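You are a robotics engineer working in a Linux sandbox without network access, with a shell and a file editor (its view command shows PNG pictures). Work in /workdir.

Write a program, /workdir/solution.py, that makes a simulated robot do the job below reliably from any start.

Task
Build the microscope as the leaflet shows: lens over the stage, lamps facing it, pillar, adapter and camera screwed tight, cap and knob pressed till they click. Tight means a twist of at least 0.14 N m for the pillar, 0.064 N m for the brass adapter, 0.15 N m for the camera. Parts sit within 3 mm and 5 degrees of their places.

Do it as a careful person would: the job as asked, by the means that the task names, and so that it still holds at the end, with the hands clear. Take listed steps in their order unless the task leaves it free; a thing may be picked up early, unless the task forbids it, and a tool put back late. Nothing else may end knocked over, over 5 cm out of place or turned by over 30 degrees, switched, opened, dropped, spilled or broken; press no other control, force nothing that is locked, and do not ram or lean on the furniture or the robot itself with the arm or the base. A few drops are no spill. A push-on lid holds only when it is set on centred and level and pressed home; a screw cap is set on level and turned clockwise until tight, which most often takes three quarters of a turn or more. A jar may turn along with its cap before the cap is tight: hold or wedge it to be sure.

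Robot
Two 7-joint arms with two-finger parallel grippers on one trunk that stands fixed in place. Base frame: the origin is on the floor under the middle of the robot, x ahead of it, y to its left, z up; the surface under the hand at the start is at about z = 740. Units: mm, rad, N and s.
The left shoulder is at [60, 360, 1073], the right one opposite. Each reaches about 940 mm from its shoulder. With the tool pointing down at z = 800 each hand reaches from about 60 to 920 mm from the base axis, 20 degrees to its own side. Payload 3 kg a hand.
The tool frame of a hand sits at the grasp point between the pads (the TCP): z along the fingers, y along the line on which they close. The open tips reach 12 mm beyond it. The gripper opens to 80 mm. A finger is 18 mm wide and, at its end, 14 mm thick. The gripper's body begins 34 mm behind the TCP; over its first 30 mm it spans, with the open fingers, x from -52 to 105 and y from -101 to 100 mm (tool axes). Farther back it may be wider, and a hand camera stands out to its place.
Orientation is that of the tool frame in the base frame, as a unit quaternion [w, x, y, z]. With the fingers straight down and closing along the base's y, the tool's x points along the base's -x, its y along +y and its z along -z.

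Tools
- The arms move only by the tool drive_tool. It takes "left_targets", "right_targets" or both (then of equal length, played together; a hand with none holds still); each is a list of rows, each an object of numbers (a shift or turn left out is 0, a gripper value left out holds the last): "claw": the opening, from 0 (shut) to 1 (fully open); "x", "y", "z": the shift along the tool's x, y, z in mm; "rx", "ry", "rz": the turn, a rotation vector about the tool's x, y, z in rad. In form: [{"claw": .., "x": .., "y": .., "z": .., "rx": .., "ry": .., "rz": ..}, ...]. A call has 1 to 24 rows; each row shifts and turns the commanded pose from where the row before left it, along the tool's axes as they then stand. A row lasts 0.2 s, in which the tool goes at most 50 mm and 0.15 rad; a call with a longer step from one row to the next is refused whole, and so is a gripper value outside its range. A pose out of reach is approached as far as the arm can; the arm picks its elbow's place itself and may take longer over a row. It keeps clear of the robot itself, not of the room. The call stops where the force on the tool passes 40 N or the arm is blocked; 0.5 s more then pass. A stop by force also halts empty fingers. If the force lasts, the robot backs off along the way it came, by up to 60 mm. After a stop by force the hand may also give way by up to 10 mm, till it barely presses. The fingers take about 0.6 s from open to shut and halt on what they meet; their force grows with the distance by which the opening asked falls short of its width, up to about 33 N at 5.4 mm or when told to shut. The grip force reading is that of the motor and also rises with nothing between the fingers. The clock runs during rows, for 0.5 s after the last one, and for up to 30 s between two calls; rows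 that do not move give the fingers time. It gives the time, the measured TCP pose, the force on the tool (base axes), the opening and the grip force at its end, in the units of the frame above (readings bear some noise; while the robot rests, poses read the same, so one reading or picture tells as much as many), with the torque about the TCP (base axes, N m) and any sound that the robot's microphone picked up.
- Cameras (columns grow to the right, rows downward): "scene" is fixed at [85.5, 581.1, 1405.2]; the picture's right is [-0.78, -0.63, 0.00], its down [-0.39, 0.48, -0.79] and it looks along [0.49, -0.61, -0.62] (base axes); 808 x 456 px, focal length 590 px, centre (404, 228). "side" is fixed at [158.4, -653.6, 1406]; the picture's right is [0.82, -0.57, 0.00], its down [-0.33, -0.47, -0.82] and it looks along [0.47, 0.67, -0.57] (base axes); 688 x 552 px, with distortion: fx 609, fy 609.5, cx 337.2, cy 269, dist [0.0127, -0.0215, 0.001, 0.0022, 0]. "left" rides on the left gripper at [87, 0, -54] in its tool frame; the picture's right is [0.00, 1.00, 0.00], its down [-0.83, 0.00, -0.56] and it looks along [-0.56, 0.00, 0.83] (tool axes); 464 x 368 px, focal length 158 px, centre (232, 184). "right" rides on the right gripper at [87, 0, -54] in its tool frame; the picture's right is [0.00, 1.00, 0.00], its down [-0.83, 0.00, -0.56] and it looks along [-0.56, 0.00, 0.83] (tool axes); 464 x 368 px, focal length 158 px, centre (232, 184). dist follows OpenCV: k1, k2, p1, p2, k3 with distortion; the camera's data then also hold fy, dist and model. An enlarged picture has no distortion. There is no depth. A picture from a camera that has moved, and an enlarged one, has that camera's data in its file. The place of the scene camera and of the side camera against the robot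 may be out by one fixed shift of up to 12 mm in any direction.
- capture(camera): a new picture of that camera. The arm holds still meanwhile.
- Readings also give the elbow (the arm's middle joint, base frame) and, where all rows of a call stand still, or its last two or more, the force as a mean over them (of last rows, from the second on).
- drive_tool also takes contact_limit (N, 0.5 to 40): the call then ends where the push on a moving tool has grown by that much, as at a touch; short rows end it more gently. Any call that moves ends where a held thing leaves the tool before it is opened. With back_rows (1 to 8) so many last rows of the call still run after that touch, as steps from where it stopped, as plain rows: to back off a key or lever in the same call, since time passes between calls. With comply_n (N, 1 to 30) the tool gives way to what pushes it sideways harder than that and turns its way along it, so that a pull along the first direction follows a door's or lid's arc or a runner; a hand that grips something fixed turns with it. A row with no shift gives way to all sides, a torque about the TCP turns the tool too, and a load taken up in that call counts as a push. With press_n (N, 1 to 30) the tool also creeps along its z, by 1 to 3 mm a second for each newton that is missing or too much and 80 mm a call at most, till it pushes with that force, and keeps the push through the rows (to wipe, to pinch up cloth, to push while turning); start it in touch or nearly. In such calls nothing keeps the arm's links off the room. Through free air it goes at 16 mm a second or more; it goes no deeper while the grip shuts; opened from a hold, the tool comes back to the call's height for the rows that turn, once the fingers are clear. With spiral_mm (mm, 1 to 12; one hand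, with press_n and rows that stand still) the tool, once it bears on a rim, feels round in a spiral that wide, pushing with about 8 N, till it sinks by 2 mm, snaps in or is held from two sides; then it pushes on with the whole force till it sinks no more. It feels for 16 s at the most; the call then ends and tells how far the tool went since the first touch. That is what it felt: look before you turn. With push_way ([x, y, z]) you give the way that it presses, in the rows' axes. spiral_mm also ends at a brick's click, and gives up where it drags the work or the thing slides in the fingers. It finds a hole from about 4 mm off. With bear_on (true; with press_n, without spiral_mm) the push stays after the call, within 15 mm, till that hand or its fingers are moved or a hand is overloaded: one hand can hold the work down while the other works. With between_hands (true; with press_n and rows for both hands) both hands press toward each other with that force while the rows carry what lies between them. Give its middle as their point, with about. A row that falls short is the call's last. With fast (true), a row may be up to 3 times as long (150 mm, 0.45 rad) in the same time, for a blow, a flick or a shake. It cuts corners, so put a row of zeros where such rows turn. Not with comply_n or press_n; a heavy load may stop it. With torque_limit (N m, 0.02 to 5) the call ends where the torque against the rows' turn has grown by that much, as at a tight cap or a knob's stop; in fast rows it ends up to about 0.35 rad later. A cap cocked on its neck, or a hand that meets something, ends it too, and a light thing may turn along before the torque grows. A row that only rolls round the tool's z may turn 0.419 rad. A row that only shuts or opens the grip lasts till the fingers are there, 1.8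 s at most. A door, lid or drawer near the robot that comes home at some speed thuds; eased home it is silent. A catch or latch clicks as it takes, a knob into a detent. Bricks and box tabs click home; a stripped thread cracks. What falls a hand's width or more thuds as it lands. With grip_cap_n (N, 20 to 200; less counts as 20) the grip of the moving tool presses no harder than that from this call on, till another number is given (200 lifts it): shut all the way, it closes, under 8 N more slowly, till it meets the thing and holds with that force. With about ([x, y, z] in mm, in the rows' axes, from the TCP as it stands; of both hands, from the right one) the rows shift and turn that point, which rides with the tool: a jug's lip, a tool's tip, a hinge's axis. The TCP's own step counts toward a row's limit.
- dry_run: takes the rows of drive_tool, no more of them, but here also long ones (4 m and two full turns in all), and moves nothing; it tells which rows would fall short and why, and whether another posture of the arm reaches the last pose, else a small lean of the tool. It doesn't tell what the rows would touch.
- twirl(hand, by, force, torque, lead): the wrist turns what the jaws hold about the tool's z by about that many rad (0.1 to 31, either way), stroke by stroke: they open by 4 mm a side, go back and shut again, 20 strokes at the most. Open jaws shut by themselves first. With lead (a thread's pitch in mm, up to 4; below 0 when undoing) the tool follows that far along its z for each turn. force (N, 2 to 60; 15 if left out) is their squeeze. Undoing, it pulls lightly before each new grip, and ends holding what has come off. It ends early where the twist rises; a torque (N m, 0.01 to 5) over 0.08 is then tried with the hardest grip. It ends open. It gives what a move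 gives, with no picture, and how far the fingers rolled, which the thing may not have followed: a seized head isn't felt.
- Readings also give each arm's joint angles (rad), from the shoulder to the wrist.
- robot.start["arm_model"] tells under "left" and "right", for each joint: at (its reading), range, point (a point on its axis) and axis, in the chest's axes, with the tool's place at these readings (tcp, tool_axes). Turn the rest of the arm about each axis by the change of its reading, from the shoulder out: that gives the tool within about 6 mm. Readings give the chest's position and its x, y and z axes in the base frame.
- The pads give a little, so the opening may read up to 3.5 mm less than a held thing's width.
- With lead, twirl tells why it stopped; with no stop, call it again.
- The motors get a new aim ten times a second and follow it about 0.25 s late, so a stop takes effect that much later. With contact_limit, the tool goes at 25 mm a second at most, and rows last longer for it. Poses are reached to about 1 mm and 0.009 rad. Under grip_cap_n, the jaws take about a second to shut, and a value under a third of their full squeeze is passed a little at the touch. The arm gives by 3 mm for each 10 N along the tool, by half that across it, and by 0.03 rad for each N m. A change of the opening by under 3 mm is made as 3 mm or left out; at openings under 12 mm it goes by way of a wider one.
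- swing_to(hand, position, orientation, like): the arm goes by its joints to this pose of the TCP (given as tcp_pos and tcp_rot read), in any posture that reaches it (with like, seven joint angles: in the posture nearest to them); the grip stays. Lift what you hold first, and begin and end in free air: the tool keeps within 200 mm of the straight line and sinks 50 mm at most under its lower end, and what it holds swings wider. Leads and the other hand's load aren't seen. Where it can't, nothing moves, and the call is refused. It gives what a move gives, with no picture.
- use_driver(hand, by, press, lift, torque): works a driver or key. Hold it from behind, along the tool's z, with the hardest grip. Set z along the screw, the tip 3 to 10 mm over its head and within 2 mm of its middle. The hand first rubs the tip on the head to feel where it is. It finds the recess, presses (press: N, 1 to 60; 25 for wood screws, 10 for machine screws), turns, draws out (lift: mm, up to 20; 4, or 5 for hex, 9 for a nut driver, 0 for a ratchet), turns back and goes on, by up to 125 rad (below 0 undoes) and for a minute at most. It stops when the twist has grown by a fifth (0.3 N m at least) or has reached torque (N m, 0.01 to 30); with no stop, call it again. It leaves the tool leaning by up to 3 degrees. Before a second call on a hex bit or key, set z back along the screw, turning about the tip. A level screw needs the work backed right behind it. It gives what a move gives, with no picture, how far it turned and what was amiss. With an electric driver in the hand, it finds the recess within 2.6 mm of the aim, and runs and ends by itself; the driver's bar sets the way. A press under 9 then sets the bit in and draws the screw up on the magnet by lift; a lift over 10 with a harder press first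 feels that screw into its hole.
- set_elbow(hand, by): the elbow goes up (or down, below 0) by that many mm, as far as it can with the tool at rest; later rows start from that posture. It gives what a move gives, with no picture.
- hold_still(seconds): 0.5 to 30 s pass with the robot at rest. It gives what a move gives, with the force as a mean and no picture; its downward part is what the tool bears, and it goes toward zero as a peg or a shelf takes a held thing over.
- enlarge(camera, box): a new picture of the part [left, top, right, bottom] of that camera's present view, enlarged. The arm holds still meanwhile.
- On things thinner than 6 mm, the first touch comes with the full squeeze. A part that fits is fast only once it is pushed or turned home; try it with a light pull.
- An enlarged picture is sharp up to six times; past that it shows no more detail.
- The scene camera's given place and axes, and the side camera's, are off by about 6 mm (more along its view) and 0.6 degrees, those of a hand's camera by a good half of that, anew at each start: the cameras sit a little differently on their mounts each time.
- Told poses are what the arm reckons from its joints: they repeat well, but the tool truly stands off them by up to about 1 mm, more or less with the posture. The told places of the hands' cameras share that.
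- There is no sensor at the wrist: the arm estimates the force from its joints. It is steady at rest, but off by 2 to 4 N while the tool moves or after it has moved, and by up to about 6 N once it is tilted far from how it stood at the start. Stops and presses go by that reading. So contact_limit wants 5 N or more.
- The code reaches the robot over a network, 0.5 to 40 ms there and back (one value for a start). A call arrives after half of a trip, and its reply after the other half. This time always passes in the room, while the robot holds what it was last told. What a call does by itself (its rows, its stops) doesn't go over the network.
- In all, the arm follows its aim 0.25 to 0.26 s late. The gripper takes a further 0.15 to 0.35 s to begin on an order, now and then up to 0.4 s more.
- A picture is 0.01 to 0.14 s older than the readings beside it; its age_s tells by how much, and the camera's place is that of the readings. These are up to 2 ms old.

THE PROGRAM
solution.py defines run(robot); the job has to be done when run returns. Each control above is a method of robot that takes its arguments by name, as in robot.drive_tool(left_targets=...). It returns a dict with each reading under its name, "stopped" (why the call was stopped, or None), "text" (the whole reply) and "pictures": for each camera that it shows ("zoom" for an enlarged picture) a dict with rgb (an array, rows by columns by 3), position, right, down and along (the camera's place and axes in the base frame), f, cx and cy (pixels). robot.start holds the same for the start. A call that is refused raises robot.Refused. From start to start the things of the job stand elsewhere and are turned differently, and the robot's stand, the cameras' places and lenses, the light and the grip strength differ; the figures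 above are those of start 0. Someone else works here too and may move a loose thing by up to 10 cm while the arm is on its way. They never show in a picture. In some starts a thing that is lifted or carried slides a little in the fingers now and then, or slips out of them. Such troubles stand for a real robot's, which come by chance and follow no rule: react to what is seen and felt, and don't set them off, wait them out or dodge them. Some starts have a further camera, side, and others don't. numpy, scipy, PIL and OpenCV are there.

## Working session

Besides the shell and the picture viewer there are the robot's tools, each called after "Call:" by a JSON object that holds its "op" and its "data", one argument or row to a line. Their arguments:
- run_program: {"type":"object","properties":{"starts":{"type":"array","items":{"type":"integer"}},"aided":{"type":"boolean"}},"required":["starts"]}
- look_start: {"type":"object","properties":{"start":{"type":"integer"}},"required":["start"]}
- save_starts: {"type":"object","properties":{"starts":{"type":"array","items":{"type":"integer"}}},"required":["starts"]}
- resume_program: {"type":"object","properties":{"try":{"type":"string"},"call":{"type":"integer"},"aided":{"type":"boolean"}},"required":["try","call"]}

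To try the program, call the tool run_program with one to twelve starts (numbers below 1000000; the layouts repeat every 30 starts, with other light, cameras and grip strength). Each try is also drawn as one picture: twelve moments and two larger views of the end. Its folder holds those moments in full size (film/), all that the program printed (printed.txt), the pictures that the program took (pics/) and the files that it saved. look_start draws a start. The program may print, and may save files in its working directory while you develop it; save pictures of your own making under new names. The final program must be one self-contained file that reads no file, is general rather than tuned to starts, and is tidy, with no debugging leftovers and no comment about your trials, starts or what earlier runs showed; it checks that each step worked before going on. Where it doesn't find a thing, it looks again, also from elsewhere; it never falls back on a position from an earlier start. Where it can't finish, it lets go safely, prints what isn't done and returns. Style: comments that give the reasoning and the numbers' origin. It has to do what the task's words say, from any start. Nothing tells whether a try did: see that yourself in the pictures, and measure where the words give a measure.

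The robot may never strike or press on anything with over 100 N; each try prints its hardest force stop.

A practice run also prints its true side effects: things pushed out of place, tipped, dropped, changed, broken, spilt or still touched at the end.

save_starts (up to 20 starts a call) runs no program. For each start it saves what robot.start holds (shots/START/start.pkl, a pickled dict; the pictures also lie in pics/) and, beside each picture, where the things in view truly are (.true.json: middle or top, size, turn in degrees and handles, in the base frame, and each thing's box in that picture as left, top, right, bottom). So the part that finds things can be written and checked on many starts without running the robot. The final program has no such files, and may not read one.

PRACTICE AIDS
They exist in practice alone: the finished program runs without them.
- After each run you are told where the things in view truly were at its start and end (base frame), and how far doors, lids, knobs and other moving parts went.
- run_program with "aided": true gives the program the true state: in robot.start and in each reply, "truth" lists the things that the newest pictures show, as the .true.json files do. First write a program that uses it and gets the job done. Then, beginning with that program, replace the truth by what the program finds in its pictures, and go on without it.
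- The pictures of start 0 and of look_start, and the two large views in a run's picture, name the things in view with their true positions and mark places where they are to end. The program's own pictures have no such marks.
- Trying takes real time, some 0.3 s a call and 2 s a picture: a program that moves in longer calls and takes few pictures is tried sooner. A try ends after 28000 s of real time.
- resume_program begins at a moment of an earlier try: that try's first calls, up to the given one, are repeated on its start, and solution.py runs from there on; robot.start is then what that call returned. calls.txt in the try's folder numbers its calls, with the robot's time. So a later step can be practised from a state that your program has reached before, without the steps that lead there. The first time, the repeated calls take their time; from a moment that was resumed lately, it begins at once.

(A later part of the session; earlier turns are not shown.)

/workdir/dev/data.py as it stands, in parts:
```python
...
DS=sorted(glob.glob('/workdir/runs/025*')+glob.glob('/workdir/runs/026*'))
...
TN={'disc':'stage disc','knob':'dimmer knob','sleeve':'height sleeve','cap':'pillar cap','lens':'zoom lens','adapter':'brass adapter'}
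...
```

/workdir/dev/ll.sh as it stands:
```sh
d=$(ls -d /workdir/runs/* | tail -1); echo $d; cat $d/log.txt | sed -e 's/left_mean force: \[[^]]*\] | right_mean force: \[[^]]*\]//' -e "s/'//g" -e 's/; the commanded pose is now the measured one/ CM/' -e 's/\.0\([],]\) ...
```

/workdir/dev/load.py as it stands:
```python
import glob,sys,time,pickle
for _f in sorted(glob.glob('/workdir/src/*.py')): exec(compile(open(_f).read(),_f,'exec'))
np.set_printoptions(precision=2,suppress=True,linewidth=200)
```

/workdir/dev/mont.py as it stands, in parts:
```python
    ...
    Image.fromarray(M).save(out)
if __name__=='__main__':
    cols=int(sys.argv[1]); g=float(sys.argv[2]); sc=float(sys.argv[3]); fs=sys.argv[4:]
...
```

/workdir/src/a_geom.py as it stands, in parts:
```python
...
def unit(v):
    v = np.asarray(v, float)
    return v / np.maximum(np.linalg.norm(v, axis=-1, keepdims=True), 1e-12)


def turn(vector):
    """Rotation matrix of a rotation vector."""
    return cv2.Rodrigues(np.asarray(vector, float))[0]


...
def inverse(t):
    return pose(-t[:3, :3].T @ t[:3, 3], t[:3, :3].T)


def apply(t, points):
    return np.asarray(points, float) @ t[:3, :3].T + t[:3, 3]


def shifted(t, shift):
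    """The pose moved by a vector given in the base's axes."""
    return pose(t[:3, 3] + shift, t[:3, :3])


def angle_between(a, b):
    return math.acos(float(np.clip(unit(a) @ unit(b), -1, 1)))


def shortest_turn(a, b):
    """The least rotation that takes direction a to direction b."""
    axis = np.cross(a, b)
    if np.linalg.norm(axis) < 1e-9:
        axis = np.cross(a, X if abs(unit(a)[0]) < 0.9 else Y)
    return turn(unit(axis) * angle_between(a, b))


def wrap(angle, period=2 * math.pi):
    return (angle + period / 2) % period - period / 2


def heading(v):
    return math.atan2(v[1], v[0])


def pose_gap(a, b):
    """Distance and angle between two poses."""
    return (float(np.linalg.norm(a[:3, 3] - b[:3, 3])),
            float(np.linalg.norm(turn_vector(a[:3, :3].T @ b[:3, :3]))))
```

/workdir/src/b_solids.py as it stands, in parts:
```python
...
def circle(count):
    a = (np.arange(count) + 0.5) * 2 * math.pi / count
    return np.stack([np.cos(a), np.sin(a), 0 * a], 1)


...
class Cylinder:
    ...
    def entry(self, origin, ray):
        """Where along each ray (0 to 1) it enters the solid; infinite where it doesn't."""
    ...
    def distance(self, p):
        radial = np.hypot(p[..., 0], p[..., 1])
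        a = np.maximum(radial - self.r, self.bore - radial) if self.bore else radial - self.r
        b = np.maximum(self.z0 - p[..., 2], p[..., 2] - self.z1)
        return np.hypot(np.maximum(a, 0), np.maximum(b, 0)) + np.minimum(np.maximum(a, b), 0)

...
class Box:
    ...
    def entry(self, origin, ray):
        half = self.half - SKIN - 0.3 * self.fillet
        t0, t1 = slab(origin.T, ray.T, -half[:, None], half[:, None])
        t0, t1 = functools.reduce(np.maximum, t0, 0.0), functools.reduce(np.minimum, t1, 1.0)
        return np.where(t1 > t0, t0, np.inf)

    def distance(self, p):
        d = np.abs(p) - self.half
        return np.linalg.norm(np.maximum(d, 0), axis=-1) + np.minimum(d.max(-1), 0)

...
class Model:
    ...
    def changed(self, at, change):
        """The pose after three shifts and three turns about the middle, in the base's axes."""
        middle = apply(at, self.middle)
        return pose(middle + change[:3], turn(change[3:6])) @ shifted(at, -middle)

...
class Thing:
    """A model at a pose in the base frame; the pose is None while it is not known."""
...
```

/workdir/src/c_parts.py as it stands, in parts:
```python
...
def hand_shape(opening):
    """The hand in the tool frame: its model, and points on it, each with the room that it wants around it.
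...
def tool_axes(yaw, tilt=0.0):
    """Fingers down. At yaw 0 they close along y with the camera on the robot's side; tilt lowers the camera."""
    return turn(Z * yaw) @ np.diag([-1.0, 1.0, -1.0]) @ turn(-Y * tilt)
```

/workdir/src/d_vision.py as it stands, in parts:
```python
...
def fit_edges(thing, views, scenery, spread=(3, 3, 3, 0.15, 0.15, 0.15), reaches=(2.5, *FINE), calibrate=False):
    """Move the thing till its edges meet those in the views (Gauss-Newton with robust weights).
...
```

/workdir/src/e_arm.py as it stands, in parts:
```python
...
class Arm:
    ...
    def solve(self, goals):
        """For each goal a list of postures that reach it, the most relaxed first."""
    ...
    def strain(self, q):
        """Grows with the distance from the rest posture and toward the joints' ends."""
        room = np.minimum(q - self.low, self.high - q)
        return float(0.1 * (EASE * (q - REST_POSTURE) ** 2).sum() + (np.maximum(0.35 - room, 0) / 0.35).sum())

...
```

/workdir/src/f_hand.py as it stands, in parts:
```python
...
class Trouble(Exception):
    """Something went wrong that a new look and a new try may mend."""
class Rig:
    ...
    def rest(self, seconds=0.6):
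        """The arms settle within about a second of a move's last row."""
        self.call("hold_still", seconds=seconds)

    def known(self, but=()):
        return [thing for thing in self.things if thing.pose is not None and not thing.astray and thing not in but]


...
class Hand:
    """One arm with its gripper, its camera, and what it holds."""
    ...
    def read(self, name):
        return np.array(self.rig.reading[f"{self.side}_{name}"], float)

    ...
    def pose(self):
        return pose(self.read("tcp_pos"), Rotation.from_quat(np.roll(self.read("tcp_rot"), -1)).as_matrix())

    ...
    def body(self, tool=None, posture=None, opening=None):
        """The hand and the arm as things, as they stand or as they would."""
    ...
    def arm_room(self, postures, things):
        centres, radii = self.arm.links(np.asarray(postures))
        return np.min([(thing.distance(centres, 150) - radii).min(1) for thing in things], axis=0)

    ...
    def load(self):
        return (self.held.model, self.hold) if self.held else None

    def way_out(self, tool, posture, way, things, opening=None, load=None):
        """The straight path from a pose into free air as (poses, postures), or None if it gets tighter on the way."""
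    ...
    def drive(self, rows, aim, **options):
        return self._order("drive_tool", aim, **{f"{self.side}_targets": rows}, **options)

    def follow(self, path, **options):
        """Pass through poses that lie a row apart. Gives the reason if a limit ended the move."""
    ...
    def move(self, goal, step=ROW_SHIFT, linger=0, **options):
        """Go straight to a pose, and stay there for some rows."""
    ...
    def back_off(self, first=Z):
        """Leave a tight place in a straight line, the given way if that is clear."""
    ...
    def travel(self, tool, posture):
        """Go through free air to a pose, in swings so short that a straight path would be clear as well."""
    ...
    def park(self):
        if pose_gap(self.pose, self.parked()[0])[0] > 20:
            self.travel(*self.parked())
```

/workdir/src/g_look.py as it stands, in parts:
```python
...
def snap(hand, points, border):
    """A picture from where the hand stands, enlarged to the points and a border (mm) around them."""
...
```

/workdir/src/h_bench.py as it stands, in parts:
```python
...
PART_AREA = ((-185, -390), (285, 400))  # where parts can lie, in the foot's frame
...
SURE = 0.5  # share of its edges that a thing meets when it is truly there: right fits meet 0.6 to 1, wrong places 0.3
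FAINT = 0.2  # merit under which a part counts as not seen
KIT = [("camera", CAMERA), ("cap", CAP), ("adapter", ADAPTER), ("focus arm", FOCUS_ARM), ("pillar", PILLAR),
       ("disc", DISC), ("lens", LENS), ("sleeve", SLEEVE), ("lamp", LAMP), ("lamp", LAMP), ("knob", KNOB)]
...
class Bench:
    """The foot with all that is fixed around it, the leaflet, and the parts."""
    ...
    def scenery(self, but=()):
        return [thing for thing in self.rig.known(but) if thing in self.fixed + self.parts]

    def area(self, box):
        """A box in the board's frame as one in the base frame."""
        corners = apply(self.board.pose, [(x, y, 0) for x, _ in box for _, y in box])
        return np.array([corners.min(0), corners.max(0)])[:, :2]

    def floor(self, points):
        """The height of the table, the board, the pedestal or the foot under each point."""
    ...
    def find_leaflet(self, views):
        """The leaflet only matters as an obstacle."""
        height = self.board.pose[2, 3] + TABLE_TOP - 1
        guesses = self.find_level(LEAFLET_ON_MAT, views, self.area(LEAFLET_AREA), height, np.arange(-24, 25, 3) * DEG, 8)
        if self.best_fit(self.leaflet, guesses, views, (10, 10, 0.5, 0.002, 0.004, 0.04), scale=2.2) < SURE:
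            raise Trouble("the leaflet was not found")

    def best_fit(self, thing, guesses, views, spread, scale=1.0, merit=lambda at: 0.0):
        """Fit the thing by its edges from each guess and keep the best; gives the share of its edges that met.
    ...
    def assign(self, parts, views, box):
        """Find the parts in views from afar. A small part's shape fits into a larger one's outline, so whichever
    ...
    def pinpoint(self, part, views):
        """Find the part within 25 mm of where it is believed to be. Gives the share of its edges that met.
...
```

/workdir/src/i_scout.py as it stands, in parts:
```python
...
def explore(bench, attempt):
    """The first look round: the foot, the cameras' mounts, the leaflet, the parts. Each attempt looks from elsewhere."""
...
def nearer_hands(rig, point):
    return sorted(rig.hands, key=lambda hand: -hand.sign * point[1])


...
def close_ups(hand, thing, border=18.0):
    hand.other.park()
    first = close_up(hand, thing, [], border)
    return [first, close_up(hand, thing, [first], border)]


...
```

```bash
cd /workdir && sed -i 's/(10, 10, 0.5, 0.002, 0.004, 0.04)/(10, 10, 0.3, 0.0005, 0.0005, 0.04)/' src/h_bench.py && cat > src/j_grips.py <<'E'
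# ----------------------------------------------------------------------------
# Grips, and the ways to and from them
# ----------------------------------------------------------------------------

# Where each part can be taken: a point between the pads, the width there, and the yaws of the closing line.
# The first bite is the one for building it in; it leaves the finger tips clear of the part's mate.
BITES = {
    DISC: [((0, 0, 8), 58, [0])],
    KNOB: [((0, 0, 11), 21.7, [0])],
    PILLAR: [((0, 0, 151), 25, [0]), ((0, 0, 95), 25, [0])],
    SLEEVE: [((0, 0, 60), 36, [0]), ((0, 0, 25), 36, [0])],
    FOCUS_ARM: [((-PILLAR_X, 0, 8), 56, [0, 180]), ((0, 0, 20), 42, [0, 180])],
    CAP: [((0, 0, 10), 30, [0])],
    LENS: [((0, 0, 63), 50, [0]), ((0, 0, 40), 39.8, [0]), ((0, 0, 22), 39.8, [0])],
    ADAPTER: [((0, 0, 19), 34, [0]), ((0, 0, 6), 34, [0])],
    CAMERA: [((0, 0, 32), 44, [0]), ((0, 0, 19), 44, [0])],
    LAMP: [((0, 0, 50), 17.5, [0, 180]), ((0, 0, 23), 17.5, [0, 90, 180, 270])]}
# Parts are built in from straight above, so that they can be pressed and turned. A lamp only drops in and may be
# held aslant; the sleeve has to be held from the side, as the pillar passes through it.
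BUILDING_TILTS = {LAMP: range(-45, 46, 15), SLEEVE: (-90, -75, 75, 90)}
LEAST_ROOM = 0.8  # between the open fingers and anything else; they have to reach to a millimetre from the ground
STEEPEST = 80 * DEG  # beyond this lean of the tool the wrist meets the table


class Grip:
    """A way to hold a part: the tool's pose in the part's frame."""

    def __init__(self, tool, width, tilt=0, cost=0.0, builds=False):
        self.tool, self.width, self.tilt, self.cost, self.builds = tool, width, tilt, cost, builds


@functools.lru_cache(maxsize=None)
def grips(model):
    """Each bite with the tool tilted every 15 degrees about the closing line, and drawn back by up to 10 mm."""
    found = []
    for i, (point, width, yaws) in enumerate(BITES[model]):
        _, hand, wanted = hand_shape(round(width + 2))
        for yaw, tilt, back in itertools.product(yaws, range(-165, 181, 15), (0, 2.5, 5, 7.5, 10)):
            axes = tool_axes(yaw * DEG, tilt * DEG)
            tool = pose(point - back * axes[:, 2], axes)
            if (model.distance(apply(tool, hand)) - wanted).min() > 0:
                builds = i == 0 and tilt in BUILDING_TILTS.get(model, [0])
                found.append(Grip(tool, width, tilt, 0.04 * abs(back - 4), builds))
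    return found


def twins(model, at):
    """The poses that can't be told from this one; a round part's first has its y level, for fingers to close along."""
    spins = [0.0]
    if model.round:
        spins = heading(at[2]) * (abs(at[2, 2]) < 0.99) + np.arange(0, 360, 15) * DEG
    return [at @ pose(model.middle, turn(Z * spin) @ same) @ pose(-model.middle) for same in model.alike for spin in spins]


class Dock:
    """A hand at a part. Its straight ways, with open fingers and with the part, end at a (pose, posture) in free air."""

    def __init__(self, hand, at, grip, opening, posture, empty, loaded, cost):
        self.hand, self.at, self.grip, self.opening, self.posture, self.cost = hand, at, grip, opening, posture, cost
        self.empty, self.loaded = [way and (way[0][-1], way[1][-1]) for way in (empty, loaded)]


def find_dock(hand, part, at, grip, lift=True, also=()):
    """The dock for a part at a pose, or None if there is no room or no reach. The other hand is taken to be away."""
    tool, things = at @ grip.tool, hand.rig.known(but=[part]) + list(also)
    for spare in (14, 8):
        opening = min(grip.width + spare, FULL_OPENING)
        room, higher = hand.room([tool, shifted(tool, 8 * Z)], things, opening)
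        if room >= LEAST_ROOM:
            break
    if room < LEAST_ROOM or hand.room([tool], things, grip.width)[0] < LEAST_ROOM:
        return None
    with_part = things + [Thing(part.name, part.model, at)]
    for posture in hand.arm.solve([tool])[0]:
        if hand.arm_room([posture], things)[0] < 0:
            continue
        empty = (hand.way_out(tool, posture, -tool[:3, 2], with_part, opening)
                 or hand.way_out(tool, posture, Z, with_part, opening))
        loaded = empty and lift and hand.way_out(tool, posture, Z, things, grip.width, (part.model, inverse(grip.tool)))
        if empty and (loaded or not lift):
            # The ground is always near, so the room to the sides is judged a little higher up.
            cost = hand.arm.strain(posture) + 0.25 * max(0, 9 - higher) + 0.1 * (14 - spare)
            return Dock(hand, at, grip, opening, posture, empty, loaded, cost)
    return None


def docks(hand, part, options, wanted=lambda grip: True, lift=True):
    """The docks for options (pose, grip, cost), the best first; each is worked out only when its turn may have come."""
    queue = []
    for i, (at, grip, cost) in enumerate(options):
        axes = at[:3, :3] @ grip.tool[:3, :3]
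        if -axes[2, 2] > math.cos(STEEPEST):
            queue.append((cost + grip.cost + 0.8 * math.acos(min(1, -axes[2, 2])) + 0.2 * (1 - axes[1, 1]), i, None))
    heapq.heapify(queue)
    while queue:
        cost, i, dock = heapq.heappop(queue)
        if dock:
            yield dock
        elif wanted(options[i][1]):
            dock = find_dock(hand, part, *options[i][:2], lift)
            if dock:
                heapq.heappush(queue, (cost + max(0, dock.cost - 0.15), i, dock))


def pick_ups(hand, part, at, wanted):
    return docks(hand, part, [(twin, grip, 0) for twin in twins(part.model, at) for grip in grips(part.model)], wanted)
E
cat > src/k_handle.py <<'E'
# ----------------------------------------------------------------------------
# Taking, putting down and handing over
# ----------------------------------------------------------------------------

TOUCH = 8.0  # N; the force reading is off by up to 4 N while the arm moves


def glance(bench, hand, part, shift, twist):
    """Measure anew, from where the hand stands, a part that may be off by that much. Gives whether it was there."""
    hand.rig.rest()
    view, before = snap(hand, apply(part.pose, part.model.shell), 20), part.pose
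    share, _ = fit_edges(part, [view], bench.scenery(), np.repeat([shift, twist], 3), (2 * shift + 1, 2, *FINE))
    if share < 0.8 * SURE:
        part.pose = before
    return share >= 0.8 * SURE


def take(bench, part, dock):
    """Close the fingers on the part, after a last look: it may have been moved while the arm was on its way."""
    hand, giver = dock.hand, dock.hand.other
    part.pose = dock.at
    if giver.held is part:
        giver.hold = inverse(giver.pose) @ part.pose
    hand.back_off()
    hand.grip(dock.opening)
    hand.travel(*dock.empty)
    if not glance(bench, hand, part, 1.2, min(0.02, 0.6 / part.model.radius)):
        raise Trouble(f"the {part.name} is not where it was")
    at = part.pose
    tool = at @ dock.grip.tool
    hand.move(shifted(dock.empty[0], (tool - dock.at @ dock.grip.tool)[:3, 3]))
    hand.move(tool, contact_limit=TOUCH)
    if pose_gap(hand.pose, tool)[0] > 3:
        raise Trouble(f"the fingers met something on their way to the {part.name}")
    # The closing pads draw the part to their middle.
    hold = inverse(hand.pose) @ at
    hold[1, 3] -= apply(hold, dock.grip.tool[:3, 3])[1]
    hand.grip(0)
    if not -4.5 < hand.width - dock.grip.width < 2:  # the pads give by up to 3.5 mm
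        hand.grip(dock.opening)
        raise Trouble(f"the fingers closed on something other than the {part.name}")
    hand.held, hand.hold, hand.dock, giver.held = part, hold, dock, None


def lift(hand):
    hand.move(shifted(hand.aim, 10 * Z), step=5)
    hand.move(shifted(hand.aim, (hand.dock.loaded[0][2, 3] - hand.aim[2, 3]) * Z), step=25)


def check_hold(bench, hand, views):
    """Measure how the part lies in the fingers, in which it may have slid."""
    part, expected = hand.held, hand.held.pose
    spread = np.repeat([2, min(0.06, 2.5 / part.model.radius)], 3)
    if fit_edges(part, views, bench.scenery(), spread, (4, 2.5, *FINE))[0] < SURE + 0.1:
        slid = [part.model.changed(expected, 3 * spread * hand.rig.random.normal(size=6)) for _ in range(20)]
        if bench.best_fit(part, [expected, part.pose] + slid, views, spread) < 0.8 * SURE:
            part.pose = expected
    hand.hold = inverse(hand.pose) @ part.pose


def let_go(hand, opening):
    """Open and draw back. The arm is eased first, or its spring would kick the part."""
    hand.move(hand.pose, linger=1)
    hand.held = None
    hand.grip(opening)
    hand.back_off(-hand.aim[:3, 2])


def put_down(bench, hand, dock):
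    """Stand the held part where the dock says, feeling for the ground."""
    part = hand.held
    hand.travel(*dock.loaded)
    hand.rig.rest()
    check_hold(bench, hand, [snap(hand, apply(part.pose, part.model.shell), 20)])
    tool = dock.at @ inverse(hand.hold)
    hand.move(shifted(tool, 10 * Z), step=25)
    hand.move(shifted(tool, -3 * Z), step=2, contact_limit=0.75 * TOUCH)
    let_go(hand, dock.opening)


def free_spots(bench, part):
    """Upright poses on the bare board with a finger's room all round, near and roomy ones first."""
    model, things, found = part.model, bench.rig.known(but=[part]), []
    radius = np.linalg.norm((model.shell - model.middle)[:, :2], axis=1).max()
    rim, base = circle(16), model.middle * [1, 1, 0]
    for x, y in itertools.product(np.arange(-110, 141, 25), np.arange(-275, 276, 25)):
        middle = apply(bench.board.pose, (x, y, BOARD_TOP))
        if np.abs(bench.floor(middle + rim * (radius + 5)) - middle[2]).max() < 1:
            probes = [np.vstack([middle + rim * r + 7 * Z for r in np.linspace(0, radius + room, 6)]) for room in (12, 40)]
            clear = [min(thing.distance(probe, 10).min() for thing in things) > 6 for probe in probes]
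            if clear[0]:
                found.append((np.linalg.norm(middle - part.middle) + 120 * (not clear[1]), pose(middle - base)))
    return [at for _, at in sorted(found, key=lambda entry: entry[0])]


def spun(model, at):
    """The pose turned about the upright through the part's middle, every 30 degrees."""
    return [model.changed(at, np.r_[np.zeros(5), yaw * DEG]) for yaw in range(0, 360, 30)]


def fits_beside(grip, other):
    """Whether two hands can hold a part with these grips, and open."""
    shapes = [hand_shape(round(g.width + 10)) for g in (grip, other)]
    between = inverse(grip.tool) @ other.tool
    return all((model.distance(apply(t, points)) - wanted).min() > 3
               for (model, _, _), (_, points, wanted), t in zip(shapes, shapes[::-1], (between, inverse(between))))


def find_meeting(bench, giver, part, grip, other):
    """Docks for both hands at a part in the air. The tools form a V, low over the board in case the part falls."""
    taker, things = giver.other, bench.rig.known(but=[part])
    across = unit(grip.tool[:3, 2] - other.tool[:3, 2])
    down = unit(grip.tool[:3, 2] + other.tool[:3, 2] - 0.01 * np.cross(across, np.cross(across, grip.tool[:3, 0])))
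    level = (np.column_stack([giver.sign * X, -giver.sign * Y, -Z]) @ np.array([np.cross(across, down), across, down]))
    options = np.array(list(itertools.product((-70, 10), (-200, -100, 0, 100), (130, 190, 250, 310),
                                              (0, -0.3, 0.3), (0, -0.5, -1.0, 0.4), (0, -0.4, 0.4))))
    places = apply(bench.board.pose, options[:, :3])
    costs = options[:, 2] / 150 + np.abs(places[:, 1]) / 200 + np.abs(options[:, 3:]).sum(1) * 0.6
    found = []
    for i in np.argsort(costs)[:500]:
        rotation = turn(options[i, 3:]) @ level
        at = pose(places[i] - rotation @ part.model.middle, rotation)
        if min(giver.room([at @ g.tool], things, g.width + 14, (part.model, inverse(g.tool)))[0]
               for g in (grip, other)) < FREE_AIR + 3:
            continue
        for posture in giver.arm.solve([at @ grip.tool])[0][:1]:
            taking = find_dock(taker, part, at, other, False, giver.body(at @ grip.tool, posture, grip.width))
            giving = taking and find_dock(giver, part, at, grip, False,
                                          taker.body(at @ other.tool, taking.posture, other.width))
            if giving:
                found.append((costs[i] + giving.arm_cost + taking.arm_cost, giving, taking))
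        if len(found) == 6:
            break
    return min(found, key=lambda entry: entry[0])[1:] if found else None


def hand_over(bench, giving, taking):
    giver, part = giving.hand, giving.hand.held
    giver.travel(giving.at @ giving.grip.tool, giving.posture)
    giver.rig.rest()
    check_hold(bench, giver, [snap(giver, apply(part.pose, part.model.shell), 20)])
    # If the part has slid, the giver makes up for that.
    giver.move(giving.at @ inverse(giver.hold))
    take(bench, part, taking)
    giver.grip(giving.opening)
    giver.move(shifted(giver.aim, (giving.empty[0] - giving.at @ giving.grip.tool)[:3, 3]), step=20)
    giver.park()
E
sed -i 's/giving.arm_cost + taking.arm_cost/giver.arm.strain(giving.posture) + taker.arm.strain(taking.posture)/' src/k_handle.py
cat > src/l_steps.py <<'E'
# ----------------------------------------------------------------------------
# The leaflet's steps
# ----------------------------------------------------------------------------

HOVER = 14.0  # how far over its mate a part is held while both are measured
GIVE = 0.4    # mm by which arm, pads and microscope give for each newton of push
STROKE_STEP = 10 * DEG


class Step:
    """A part and its seat in the frame of its mate. Entry is the height over the seat at which the two first meet.

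    Click is the force that presses the part home. A thread is (length, turns, push, twist): the part is turned with
    that push till the twist has grown by that much."""

    def __init__(self, part, mate, seat, entry, click=None, thread=None):
        self.part, self.mate, self.offset, self.entry, self.click, self.thread = part, mate, seat, entry, click, thread

    @property
    def seat(self):
        return self.mate.pose @ self.offset

    @property
    def free(self):
        """Whether the part may sit at any yaw."""
        return self.part.model.round or bool(self.thread)

    def places(self, grip):
        """Options for docks at the seat. The sleeve is led down as far as the hand has room, and slides the rest."""
        heights = (0, 10, 20, 30) if self.part.model is SLEEVE else (0,)
        return [(self.seat @ pose(height * Z, turn(Z * yaw * DEG)), grip, height / 20)
                for yaw in (range(0, 360, 15) if self.free else [0]) for height in heights]

    def misfit(self):
        """How the part lies to its seat: off the axis, above it, and the angle."""
        model, seat = self.part.model, self.seat
        off = min((inverse(seat) @ twin for twin in twins(model, self.part.pose)), key=lambda t: -t[2, 2])
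        angle = angle_between(off[:3, 2], Z) if self.free or model is FOCUS_ARM else pose_gap(np.eye(4), off)[1]
        return math.hypot(off[0, 3], off[1, 3]), off[2, 3], angle

    def engaged(self):
        """Whether the part is on its mate, if perhaps not home."""
        aside, above, angle = self.misfit()
        return aside < 3 and -3 < above < min(self.entry - 2, 30) and angle < 8 * DEG


def leaflet_steps(bench):
    """Seats were measured on the built microscope; thread lengths and turns by screwing the parts on.

    The lens turns in its ring unless it is pushed down, by 0.011 N m for each newton: 27 N hold it against
    0.3 N m, twice what the camera needs, and beyond that it slips, which spares the threads."""
    foot, part = bench.foot, {p.name: p for p in bench.parts}
    lamps = sorted((p for p in bench.parts if p.model is LAMP), key=lambda p: 0 if p.pose is None else -p.middle[1])
    pillar = part["pillar"]
    return [Step(part["disc"], foot, pose(-4.7 * Z), 4.7),
            *[Step(lamp, foot, pose((0, side * SOCKET_Y, 1.5), turn(-side * 90 * DEG * Z)), 13.5)
              for lamp, side in zip(lamps, (1, -1))],
            Step(part["knob"], foot, pose((*SHAFT, 2)), 9, click=18),
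            Step(pillar, foot, pose((PILLAR_X, 0, 4)), 11.6, thread=(6, 4, 8, 0.3)),
            Step(part["sleeve"], pillar, np.eye(4), 178),
            Step(part["focus arm"], pillar, pose(70 * Z), 108),
            Step(part["cap"], pillar, pose(170 * Z), 8, click=20),
            Step(part["lens"], part["focus arm"], pose((-PILLAR_X, 0, RING_TOP - 55)), 55),
            Step(part["adapter"], part["lens"], pose(67 * Z), 6, thread=(2, 3, 27, 0.22)),
            Step(part["camera"], part["adapter"], pose(30 * Z), 6, thread=(2, 3, 27, 0.22))]


# ---- Getting a part into the right grip

def fetch(bench, step):
    """Take the part with a grip from which it can be built in: at once if it lies well, else after standing it
    upright on the board, else by passing it to the other hand. Gives the hand that has it."""
    part, model = step.part, step.part.model

    @functools.lru_cache(maxsize=None)
    def builds(hand, grip):
        return grip.builds and any(find_dock(hand, part, at, grip) for at, _, _ in step.places(grip)
                                   if (at @ grip.tool)[2, 2] < -math.cos(STEEPEST))

    def at_once(hand, at):
        return next(pick_ups(hand, part, at, functools.partial(builds, hand)), None)

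    def by_standing(hand):
        spots = (spot for spot in free_spots(bench, part)[:40] if at_once(hand, spot) or at_once(hand.other, spot))
        picks = pick_ups(hand, part, part.pose, lambda grip: abs(grip.tilt) <= 60)
        picks = list({dock.grip: dock for dock in list(itertools.islice(picks, 8))[::-1]}.values())[::-1]
        for spot in itertools.islice(spots, 8 if picks else 0):
            for dock in picks:
                down = next(docks(hand, part, [(at, dock.grip, 0) for at in spun(model, spot)]), None)
                if down:
                    return dock, down

    @functools.lru_cache(maxsize=None)
    def partners(hand, grip):
        spins = [pose(rotation=turn(Z * yaw * DEG)) for yaw in (range(0, 360, 90) if step.free else [0])]
        found = [(spin, own) for own in sorted(grips(model), key=lambda g: g.cost + abs(g.tilt) / 60) for spin in spins
                 if own.builds and fits_beside(grip, Grip(spin @ own.tool, own.width)) and builds(hand.other, own)]
        return found[:3]

    def by_passing(hand):
        for dock in itertools.islice(pick_ups(hand, part, part.pose, functools.partial(partners, hand)), 6):
            for spin, own in partners(hand, dock.grip):
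                meeting = find_meeting(bench, hand, part, dock.grip, Grip(spin @ own.tool, own.width))
                if meeting:
                    meeting[1].at, meeting[1].grip = meeting[1].at @ spin, own
                    return dock, meeting

    def first(way):
        return next(filter(None, map(way, nearer_hands(bench.rig, part.middle))), None)

    def pick_up(dock):
        dock.hand.other.park()
        take(bench, part, dock)
        lift(dock.hand)
        return dock.hand

    for _ in range(3):
        if dock := first(lambda hand: at_once(hand, part.pose)):
            return pick_up(dock)
        if model is not LAMP and (plan := first(by_standing)):  # a lamp would have to balance on its plug
            put_down(bench, pick_up(plan[0]), plan[1])
            locate(bench, part)
        elif plan := first(by_passing):
            hand = pick_up(plan[0])
            hand_over(bench, *plan[1])
            return hand.other
        else:
            break
    raise Trouble(f"there is no way to take the {part.name}")


# ---- Putting it in

def refit(bench, thing, views):
    """Measure a thing that is in place anew: it may have been pushed a little, and each posture sees it a little off."""
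    before = thing.pose
    spread = {FOOT: (1.5, 1.5, 0.6, 5e-4, 5e-4, 0.005), PILLAR: (1, 1, 0.6, 0.002, 0.002, 1e-4)}.get(
        thing.model, (2, 2, 0.8, 0.01, 0.01, 0.03))
    if fit_edges(thing, views, bench.scenery(), spread, (3, 2, *FINE))[0] < 0.8 * SURE:
        thing.pose = before


def seat_near(step, at):
    """The seat, turned to the yaw of the given pose if that is free."""
    seat = step.seat
    return pose(seat[:3, 3], shortest_turn(at[:3, 2], seat[:3, 2]) @ at[:3, :3]) if step.free else seat


def insert(bench, hand, step):
    """Line the held part up over its mate by sight, lower it by feel, and press it home if it clicks."""
    part, rig = step.part, hand.rig
    dock = next(docks(hand, part, step.places(hand.dock.grip)), None)
    if not dock:
        raise Trouble(f"there is no room to put the {part.name} in")
    depth = step.thread[0] if step.thread else (inverse(step.seat) @ dock.at)[2, 3]
    hand.other.park()
    hand.travel(*dock.loaded)
    over = pose((step.entry + HOVER) * Z)
    hand.move(dock.at @ pose(-depth * Z * (not step.thread)) @ over @ inverse(hand.hold))
    if step.thread:  # begin with a long stroke, so that the thread has caught before the fingers open
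        hand.follow(arc(hand, part.pose, turning_room(hand, part, dock.at, dock.posture, dock.opening)[1]))
    for _ in range(3):
        for _ in range(3):
            rig.rest()
            joint = apply(step.seat, circle(8) * 15 + step.entry * Z)
            views = [snap(hand, np.vstack([joint, apply(part.pose, circle(8) * 15)]), 28)]
            views += [snap(hand, apply(part.pose, part.model.shell), 20)] * (part.model.radius > 30) and \
                [snap(hand, apply(part.pose, part.model.shell), 20)]
            check_hold(bench, hand, views)
            refit(bench, step.mate, views)
            seat = seat_near(step, part.pose)
            error, _ = pose_gap(part.pose, seat @ over)
            hand.move(seat @ over @ inverse(hand.hold))
            if error < 3:
                break
        if lower(hand, step, seat, depth):
            return dock
        hand.move(shifted(hand.aim, seat[:3, 2] * (over[2, 3] - (inverse(seat) @ part.pose)[2, 3])), step=10)
    raise Trouble(f"the {part.name} does not go in")


def lower(hand, step, seat, depth):
    """Lower the part till it is that high over its seat; where it bears on a rim, feel for the hole."""
    rig, axis, clicks = hand.rig, seat[:3, 2], hand.rig.clicks

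    def above():
        return (inverse(seat) @ step.part.pose)[2, 3] - depth

    for tries in range(3):
        drop = (inverse(seat) @ hand.aim @ hand.hold)[2, 3] - depth
        hand.move(shifted(hand.aim, -axis * (drop + (2.5 if depth < 8 else 0))), step=4, contact_limit=TOUCH)
        if (rig.clicks > clicks if step.click else above() < 2) or tries == 2:
            break
        hand.drive([{}] * 3, hand.aim, press_n=(step.click or TOUCH) + 5 * tries, spiral_mm=4,
                   push_way=(-axis @ hand.aim[:3, :3]).tolist())
        if step.click and rig.clicks > clicks:
            break
    return rig.clicks > clicks if step.click else above() < 2


# ---- Screwing

def arc(hand, frame, angle, advance=0.0):
    """The tool's path as it turns about a frame's z (anticlockwise) and sinks along it."""
    count = max(1, math.ceil(abs(angle) / ROW_TURN))
    return [frame @ pose(-Z * advance * share, turn(Z * angle * share)) @ inverse(frame) @ hand.aim
            for share in np.arange(1, count + 1) / count]


def turning_room(hand, part, at, posture, opening):
    """How far the hand can turn about the part's axis, clockwise (below 0) and back; half a turn in all at most."""
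    things, ends = hand.rig.known(but=[part]), []
    for way in (-1, 1):
        angles, q = way * STROKE_STEP * np.arange(1, 19), posture
        tools = [at @ pose(rotation=turn(Z * angle)) @ hand.dock.grip.tool for angle in angles]
        room = np.minimum(*[hand.room(tools, things, width) for width in (opening, hand.dock.grip.width)])
        ends.append(0.0)
        for angle, tool, gap in zip(angles, tools, room):
            q = hand.arm.follow(q, [tool]) if gap > 3 else None
            if q is None or hand.arm_room(q, things)[0] < 5 or not hand.arm.low[6] + 0.1 < q[0, 6] < hand.arm.high[6] - 0.1:
                break
            q, ends[-1] = q[0], angle
    excess = max(0, ends[1] - ends[0] - math.pi) / 2
    return ends[0] + excess, ends[1] - excess


def push(hand, axis, force):
    """Press along the axis by position. Press_n would leave the robot's aim at a depth that it doesn't tell."""
    hand.move(hand.aim, linger=2)
    unloaded = hand.read("mean force") @ axis
    for _ in range(4):
        missing = force - (hand.read("mean force") @ axis - unloaded)
        if missing < 3:
            break
        hand.move(shifted(hand.aim, -axis * GIVE * min(missing, 18)), linger=3)


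def screw(hand, step):
    """Turn the part on, stroke by stroke, till two strokes in a row stop at once against the twist."""
    part, grip = step.part, hand.dock.grip
    length, turns, force, twist = step.thread
    square = not part.model.round  # the camera: its corners need the full opening, and the pads need its faces
    opening = FULL_OPENING if square else grip.width + 10
    frame = seat_near(step, part.pose)
    axis, pitch = frame[:3, 2], length / turns / (2 * math.pi)
    left = np.clip((part.pose - frame)[:3, 3] @ axis, 0, length) / pitch
    frame[:3, 3] = part.pose[:3, 3]
    low, high = turning_room(hand, part, frame, hand.posture, opening)
    if high - low < (90 if square else 30) * DEG:
        raise Trouble(f"there is no room to turn the {part.name}")
    yaw, turned, stops = 0.0, 0.0, 0
    while True:
        firm = stops or turned > left - 1.0
        start, height = hand.pose, hand.aim[:3, 3] @ axis
        if firm:
            push(hand, axis, force)
        else:
            hand.move(shifted(hand.aim, -axis * GIVE * 5))
        advance = pitch * np.clip(left - turned, 0, yaw - low)
        stop = hand.follow(arc(hand, frame, low - yaw, advance), torque_limit=twist)
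        done = -wrap(heading(frame[:3, :2].T @ hand.pose[:3, 0]) - heading(frame[:3, :2].T @ start[:3, 0]) + 2) + 2
        stops = stops + 1 if stop and firm and (done < 20 * DEG or not stops) else int(bool(stop))
        sunk = pitch * np.clip(left - turned, 0, done)
        yaw, turned, frame = yaw - done, turned + done, shifted(frame, -axis * sunk)
        hand.move(shifted(hand.pose, axis * (height - sunk - hand.pose[:3, 3] @ axis)), linger=1)
        if stops >= 3 or turned > (turns + 2) * 2 * math.pi:
            break
        if yaw - low < 25 * DEG:
            back = (high - yaw + 0.05) // (math.pi / 2) * math.pi / 2 if square else high - yaw
            hand.held = None
            hand.grip(opening)
            hand.follow(arc(hand, frame, back))
            yaw += back
            hand.move(frame @ pose(rotation=turn(Z * yaw)) @ grip.tool)
            hand.grip(0)
            hand.held, hand.hold = part, inverse(grip.tool)
    if stops < 3:
        raise Trouble(f"the {part.name} does not come tight")
E
cat > src/m_run.py <<'E'
# ----------------------------------------------------------------------------
# The job
# ----------------------------------------------------------------------------

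def inspect(bench, step):
    """Look at the part on its mate from two sides. The task allows 3 mm and 5 degrees."""
    part, hand = step.part, nearer_hands(bench.rig, step.part.middle)[0]
    hand = min(bench.rig.hands, key=lambda h: np.linalg.norm(h.pose[:3, 3] - part.middle))
    views = close_ups(hand, part, 30)
    spread = np.repeat([2.5, min(0.08, 2.5 / part.model.radius)], 3)
    share = bench.best_fit(part, [part.pose, seat_near(step, part.pose)], views, spread)
    refit(bench, step.mate, views)
    aside, above, angle = step.misfit()
    print(f"{part.name}: {aside:.1f} mm aside, {above:.1f} mm above, {angle / DEG:.1f} degrees off its seat ({share:.2f})")
    if share < SURE or aside > 2.5 or abs(above) > 1.7 or angle > 4.5 * DEG:
        raise Trouble(f"the {part.name} is not in its place")


def build_in(bench, step):
    part = step.part
    locate(bench, part)
    if step.engaged():
        hand = regrip(bench, step)
        dock = hand.dock
    else:
        hand = fetch(bench, step)
        dock = insert(bench, hand, step)
    if step.thread:
        screw(hand, step)
    let_go(hand, dock.opening)
    part.pose = seat_near(step, part.pose)
    inspect(bench, step)
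    part.margin = 1.0
    bench.fixed.append(part)


def recover(bench):
    for hand in bench.rig.hands:
        if hand.held:
            let_go(hand, hand.dock.opening)


def run(robot):
    rig = Rig(robot)
    bench = Bench(rig)
    explore(bench, 0)
    for step in leaflet_steps(bench):
        build_in(bench, step)
E
cat > dev/plan.py <<'E'
"""offline: plan every fetch for the collected starts"""
exec(open('/workdir/dev/data.py').read())
import os
def world(d):
    f='/tmp/world_%s.pkl'%d[-2:]; rig,V,T,B=bench(d)
    if not os.path.exists(f):
        vs=[v for v in V if v.tag[0] in('leaflet','survey')]; B.assign(B.parts,vs,B.area(PART_AREA))
        for p in B.parts:
            c=[v for v in V if v.tag[0]==TN.get(p.name,p.name) and np.linalg.norm(p.middle-v.tag[1])<35]; old=p.pose
            if c and B.pinpoint(p,c)<SURE: p.pose=old
        pickle.dump([p.pose for p in B.parts],open(f,'wb'))
    for p,a in zip(B.parts,pickle.load(open(f,'rb'))): p.pose=a; p.margin=2.0
    return rig,B
def desc(k): t=k.at@k.grip.tool; return '%s tilt%d z%.0f lean%.0f yaw%.0f o%.0f c%.1f'%(k.hand.side[0],k.grip.tilt,k.grip.tool[2,3],np.degrees(angle_between(t[:3,2],-Z)),np.degrees(heading(t[:3,1]))-90,k.opening-k.grip.width,k.cost)
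def plan_all(rig,B,name,brief=True):
    global take,lift,put_down,locate,hand_over
    out=[]
    def take(b,p,k): out.append('take '+desc(k)); p.pose=k.at; k.hand.dock=k
    def lift(h): pass
    def put_down(b,h,k): out.append('DOWN '+desc(k)+' at %s'%(inverse(B.board.pose)@k.at)[:2,3].round()); cur[0].pose=k.at
    def locate(b,p): pass
    def hand_over(b,g,t): out.append('PASS '+desc(g)+' > '+desc(t)+' at %s'%g.at[:3,3].round()); t.hand.dock=t
    Hand.park=lambda s:None; cur=[0]
    for st in leaflet_steps(B):
        out.clear(); cur[0]=p=st.part; t0=time.time(); t=np.degrees(angle_between(p.pose[:3,2],Z))
        try:
            h=fetch(B,st); k=next(docks(h,p,st.places(h.dock.grip))); out.append('put '+desc(k)+' h%.0f'%(inverse(st.seat)@k.at)[2,3])
            if st.thread: out.append('span %s'%np.degrees(turning_room(h,p,k.at,k.posture,80 if p.model is CAMERA else k.grip.width+10)).round())
            p.pose=seat_near(st,k.at)
        except Trouble as e: out.append('FAIL '+str(e)); p.pose=st.seat
        if p.model is PILLAR: p.pose=st.seat
        p.margin=1.0
        if not brief or len(out)>2+bool(st.thread) or 'FAIL' in out[-1] or time.time()-t0>8: print(name,p.name[:6],'t%.0f %.1fs'%(t,time.time()-t0),' | '.join(out),flush=True)
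if __name__=='__main__':
    for d in DS:
        if d[-2:] in sys.argv[2:]: plan_all(*world(d),d[-2:],sys.argv[1]=='b')
E
OMP_NUM_THREADS=1 timeout 560 python3 dev/plan.py a 44 2>&1 | tail -20
```

```text
44 disc t0 1.2s take l tilt0 z18 lean0 yaw-0 o14 c0.0 | put l tilt0 z18 lean0 yaw-45 o14 c0.0 h0
44 lamp t90 4.7s take r tilt90 z23 lean6 yaw-26 o14 c0.0 | PASS r tilt90 z23 lean65 yaw-266 o14 c1.2 > l tilt0 z55 lean35 yaw-165 o14 c0.4 at [587. -28. 867.] | put l tilt0 z55 lean0 yaw-90 o14 c0.0 h0
44 lamp t90 24.4s FAIL there is no way to take the lamp
44 knob t1 0.5s take l tilt0 z16 lean1 yaw-1 o14 c0.0 | put l tilt0 z16 lean0 yaw-195 o14 c0.0 h0
44 pillar t0 0.2s take l tilt0 z156 lean0 yaw0 o14 c0.0 | put l tilt0 z156 lean0 yaw0 o14 c0.0 h0 | span [-145.   35.]
44 sleeve t90 1.4s take l tilt-75 z61 lean15 yaw1 o14 c0.0 | put l tilt-75 z61 lean75 yaw60 o14 c0.1 h0
44 focus  t0 1.9s take l tilt0 z25 lean0 yaw-80 o14 c0.0 | DOWN l tilt0 z25 lean0 yaw-0 o14 c0.0 at [-59. 225.] | take l tilt0 z13 lean0 yaw-180 o14 c0.0 | put l tilt0 z13 lean0 yaw0 o14 c0.0 h0
44 cap t29 3.9s take r tilt30 z19 lean7 yaw-14 o14 c0.0 | DOWN r tilt30 z19 lean30 yaw30 o14 c0.1 at [ 140. -225.] | take r tilt0 z15 lean0 yaw45 o14 c0.0 | put r tilt0 z15 lean0 yaw0 o14 c0.0 h0
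44 lens t0 0.5s take r tilt0 z70 lean0 yaw0 o14 c0.0 | put r tilt0 z70 lean0 yaw0 o14 c0.0 h0
44 adapte t0 0.3s take r tilt0 z24 lean0 yaw0 o14 c0.0 | put r tilt0 z24 lean0 yaw0 o14 c0.0 h0 | span [-60.  60.]
44 camera t3 0.3s take r tilt0 z37 lean3 yaw27 o14 c0.0 | put r tilt0 z37 lean0 yaw0 o14 c0.0 h0 | span [-35. 145.]
```

```bash
cd /workdir && cat >> dev/plan.py <<'E'
def why(hand,part,at,grip,lift=True):
    tool=at@grip.tool; things=hand.rig.known(but=[part]); o=min(80,grip.width+8)
    r={t.name:hand.room([tool],[t],o)[0] for t in things}; n=min(r,key=r.get)
    if r[n]<LEAST_ROOM: return 'room %s %.1f'%(n,r[n])
    r={t.name:hand.room([tool],[t],grip.width)[0] for t in things}; n=min(r,key=r.get)
    if r[n]<LEAST_ROOM: return 'shut %s %.1f'%(n,r[n])
    qs=hand.arm.solve([tool])[0]
    if not qs: return 'ik'
    r={t.name:hand.arm_room(qs[:1],[t])[0] for t in things}; n=min(r,key=r.get)
    if r[n]<0: return 'arm %s %.0f'%(n,r[n])
    wp=things+[Thing('',part.model,at)]
    if not(hand.way_out(tool,qs[0],-tool[:3,2],wp,o) or hand.way_out(tool,qs[0],Z,wp,o)): return 'empty'
    if not hand.way_out(tool,qs[0],Z,things,grip.width,(part.model,inverse(grip.tool))): return 'loaded'
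    return 'ok'
def whys(hand,part,sel):
    import collections
    return dict(collections.Counter(' '.join(why(hand,part,t,g).split()[:2]) for t in twins(part.model,part.pose) for g in grips(part.model) if sel(g) and (t@g.tool)[2,2]<-math.cos(STEEPEST)))
E
cat > /tmp/t6.py <<'E'
__name__='x'; exec(open('dev/plan.py').read())
rig,B=world([d for d in DS if d.endswith('44')][0]); P={p.name:p for p in B.parts}; l,r=rig.hands
print('arm',whys(l,P['focus arm'],lambda g:g.builds)); p=P['focus arm']
for g in grips(p.model):
    if g.builds: print(why(l,p,p.pose,g),g.tool[2,3],np.degrees(heading((p.pose@g.tool)[:3,1]))-90)
print('cap',whys(r,P['cap'],lambda g:g.builds),P['cap'].pose[:3,2])
for p in B.parts:
    if p.model is LAMP: print(p.pose[:3,:].round(1),whys(r,p,lambda g:g.tool[2,3]<35))
E
OMP_NUM_THREADS=1 python3 /tmp/t6.py
```

```text
arm {'room board': 10}
room board -3.5 8.0 -260.2270586998991
room board -1.2 10.5 -260.2270586998991
room board -1.2 13.0 -260.2270586998991
room board -1.2 15.5 -260.2270586998991
room board -1.2 18.0 -260.2270586998991
room board -3.5 8.0 -80.22705869989909
room board -1.2 10.5 -80.22705869989909
room board -1.2 13.0 -80.22705869989909
room board -1.2 15.5 -80.22705869989909
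room board -1.2 18.0 -80.22705869989909
cap {'room leaflet': 41, 'room table': 63, 'ik': 15, 'room board': 1} [ 0.48 -0.01  0.88]
[[   1.     0.     0.2  458. ]
 [   0.2    0.    -1.  -215.5]
 [  -0.     1.     0.   757.7]] {'room camera': 6, 'room table': 14, 'room lamp': 2, 'room board': 48}
[[   0.4   -0.     0.9  516.4]
 [   0.9   -0.1   -0.4 -149.9]
 [   0.1    1.     0.   756.9]] {'room camera': 8, 'room table': 14, 'room lamp': 6, 'room board': 36, 'ok': 6}
```

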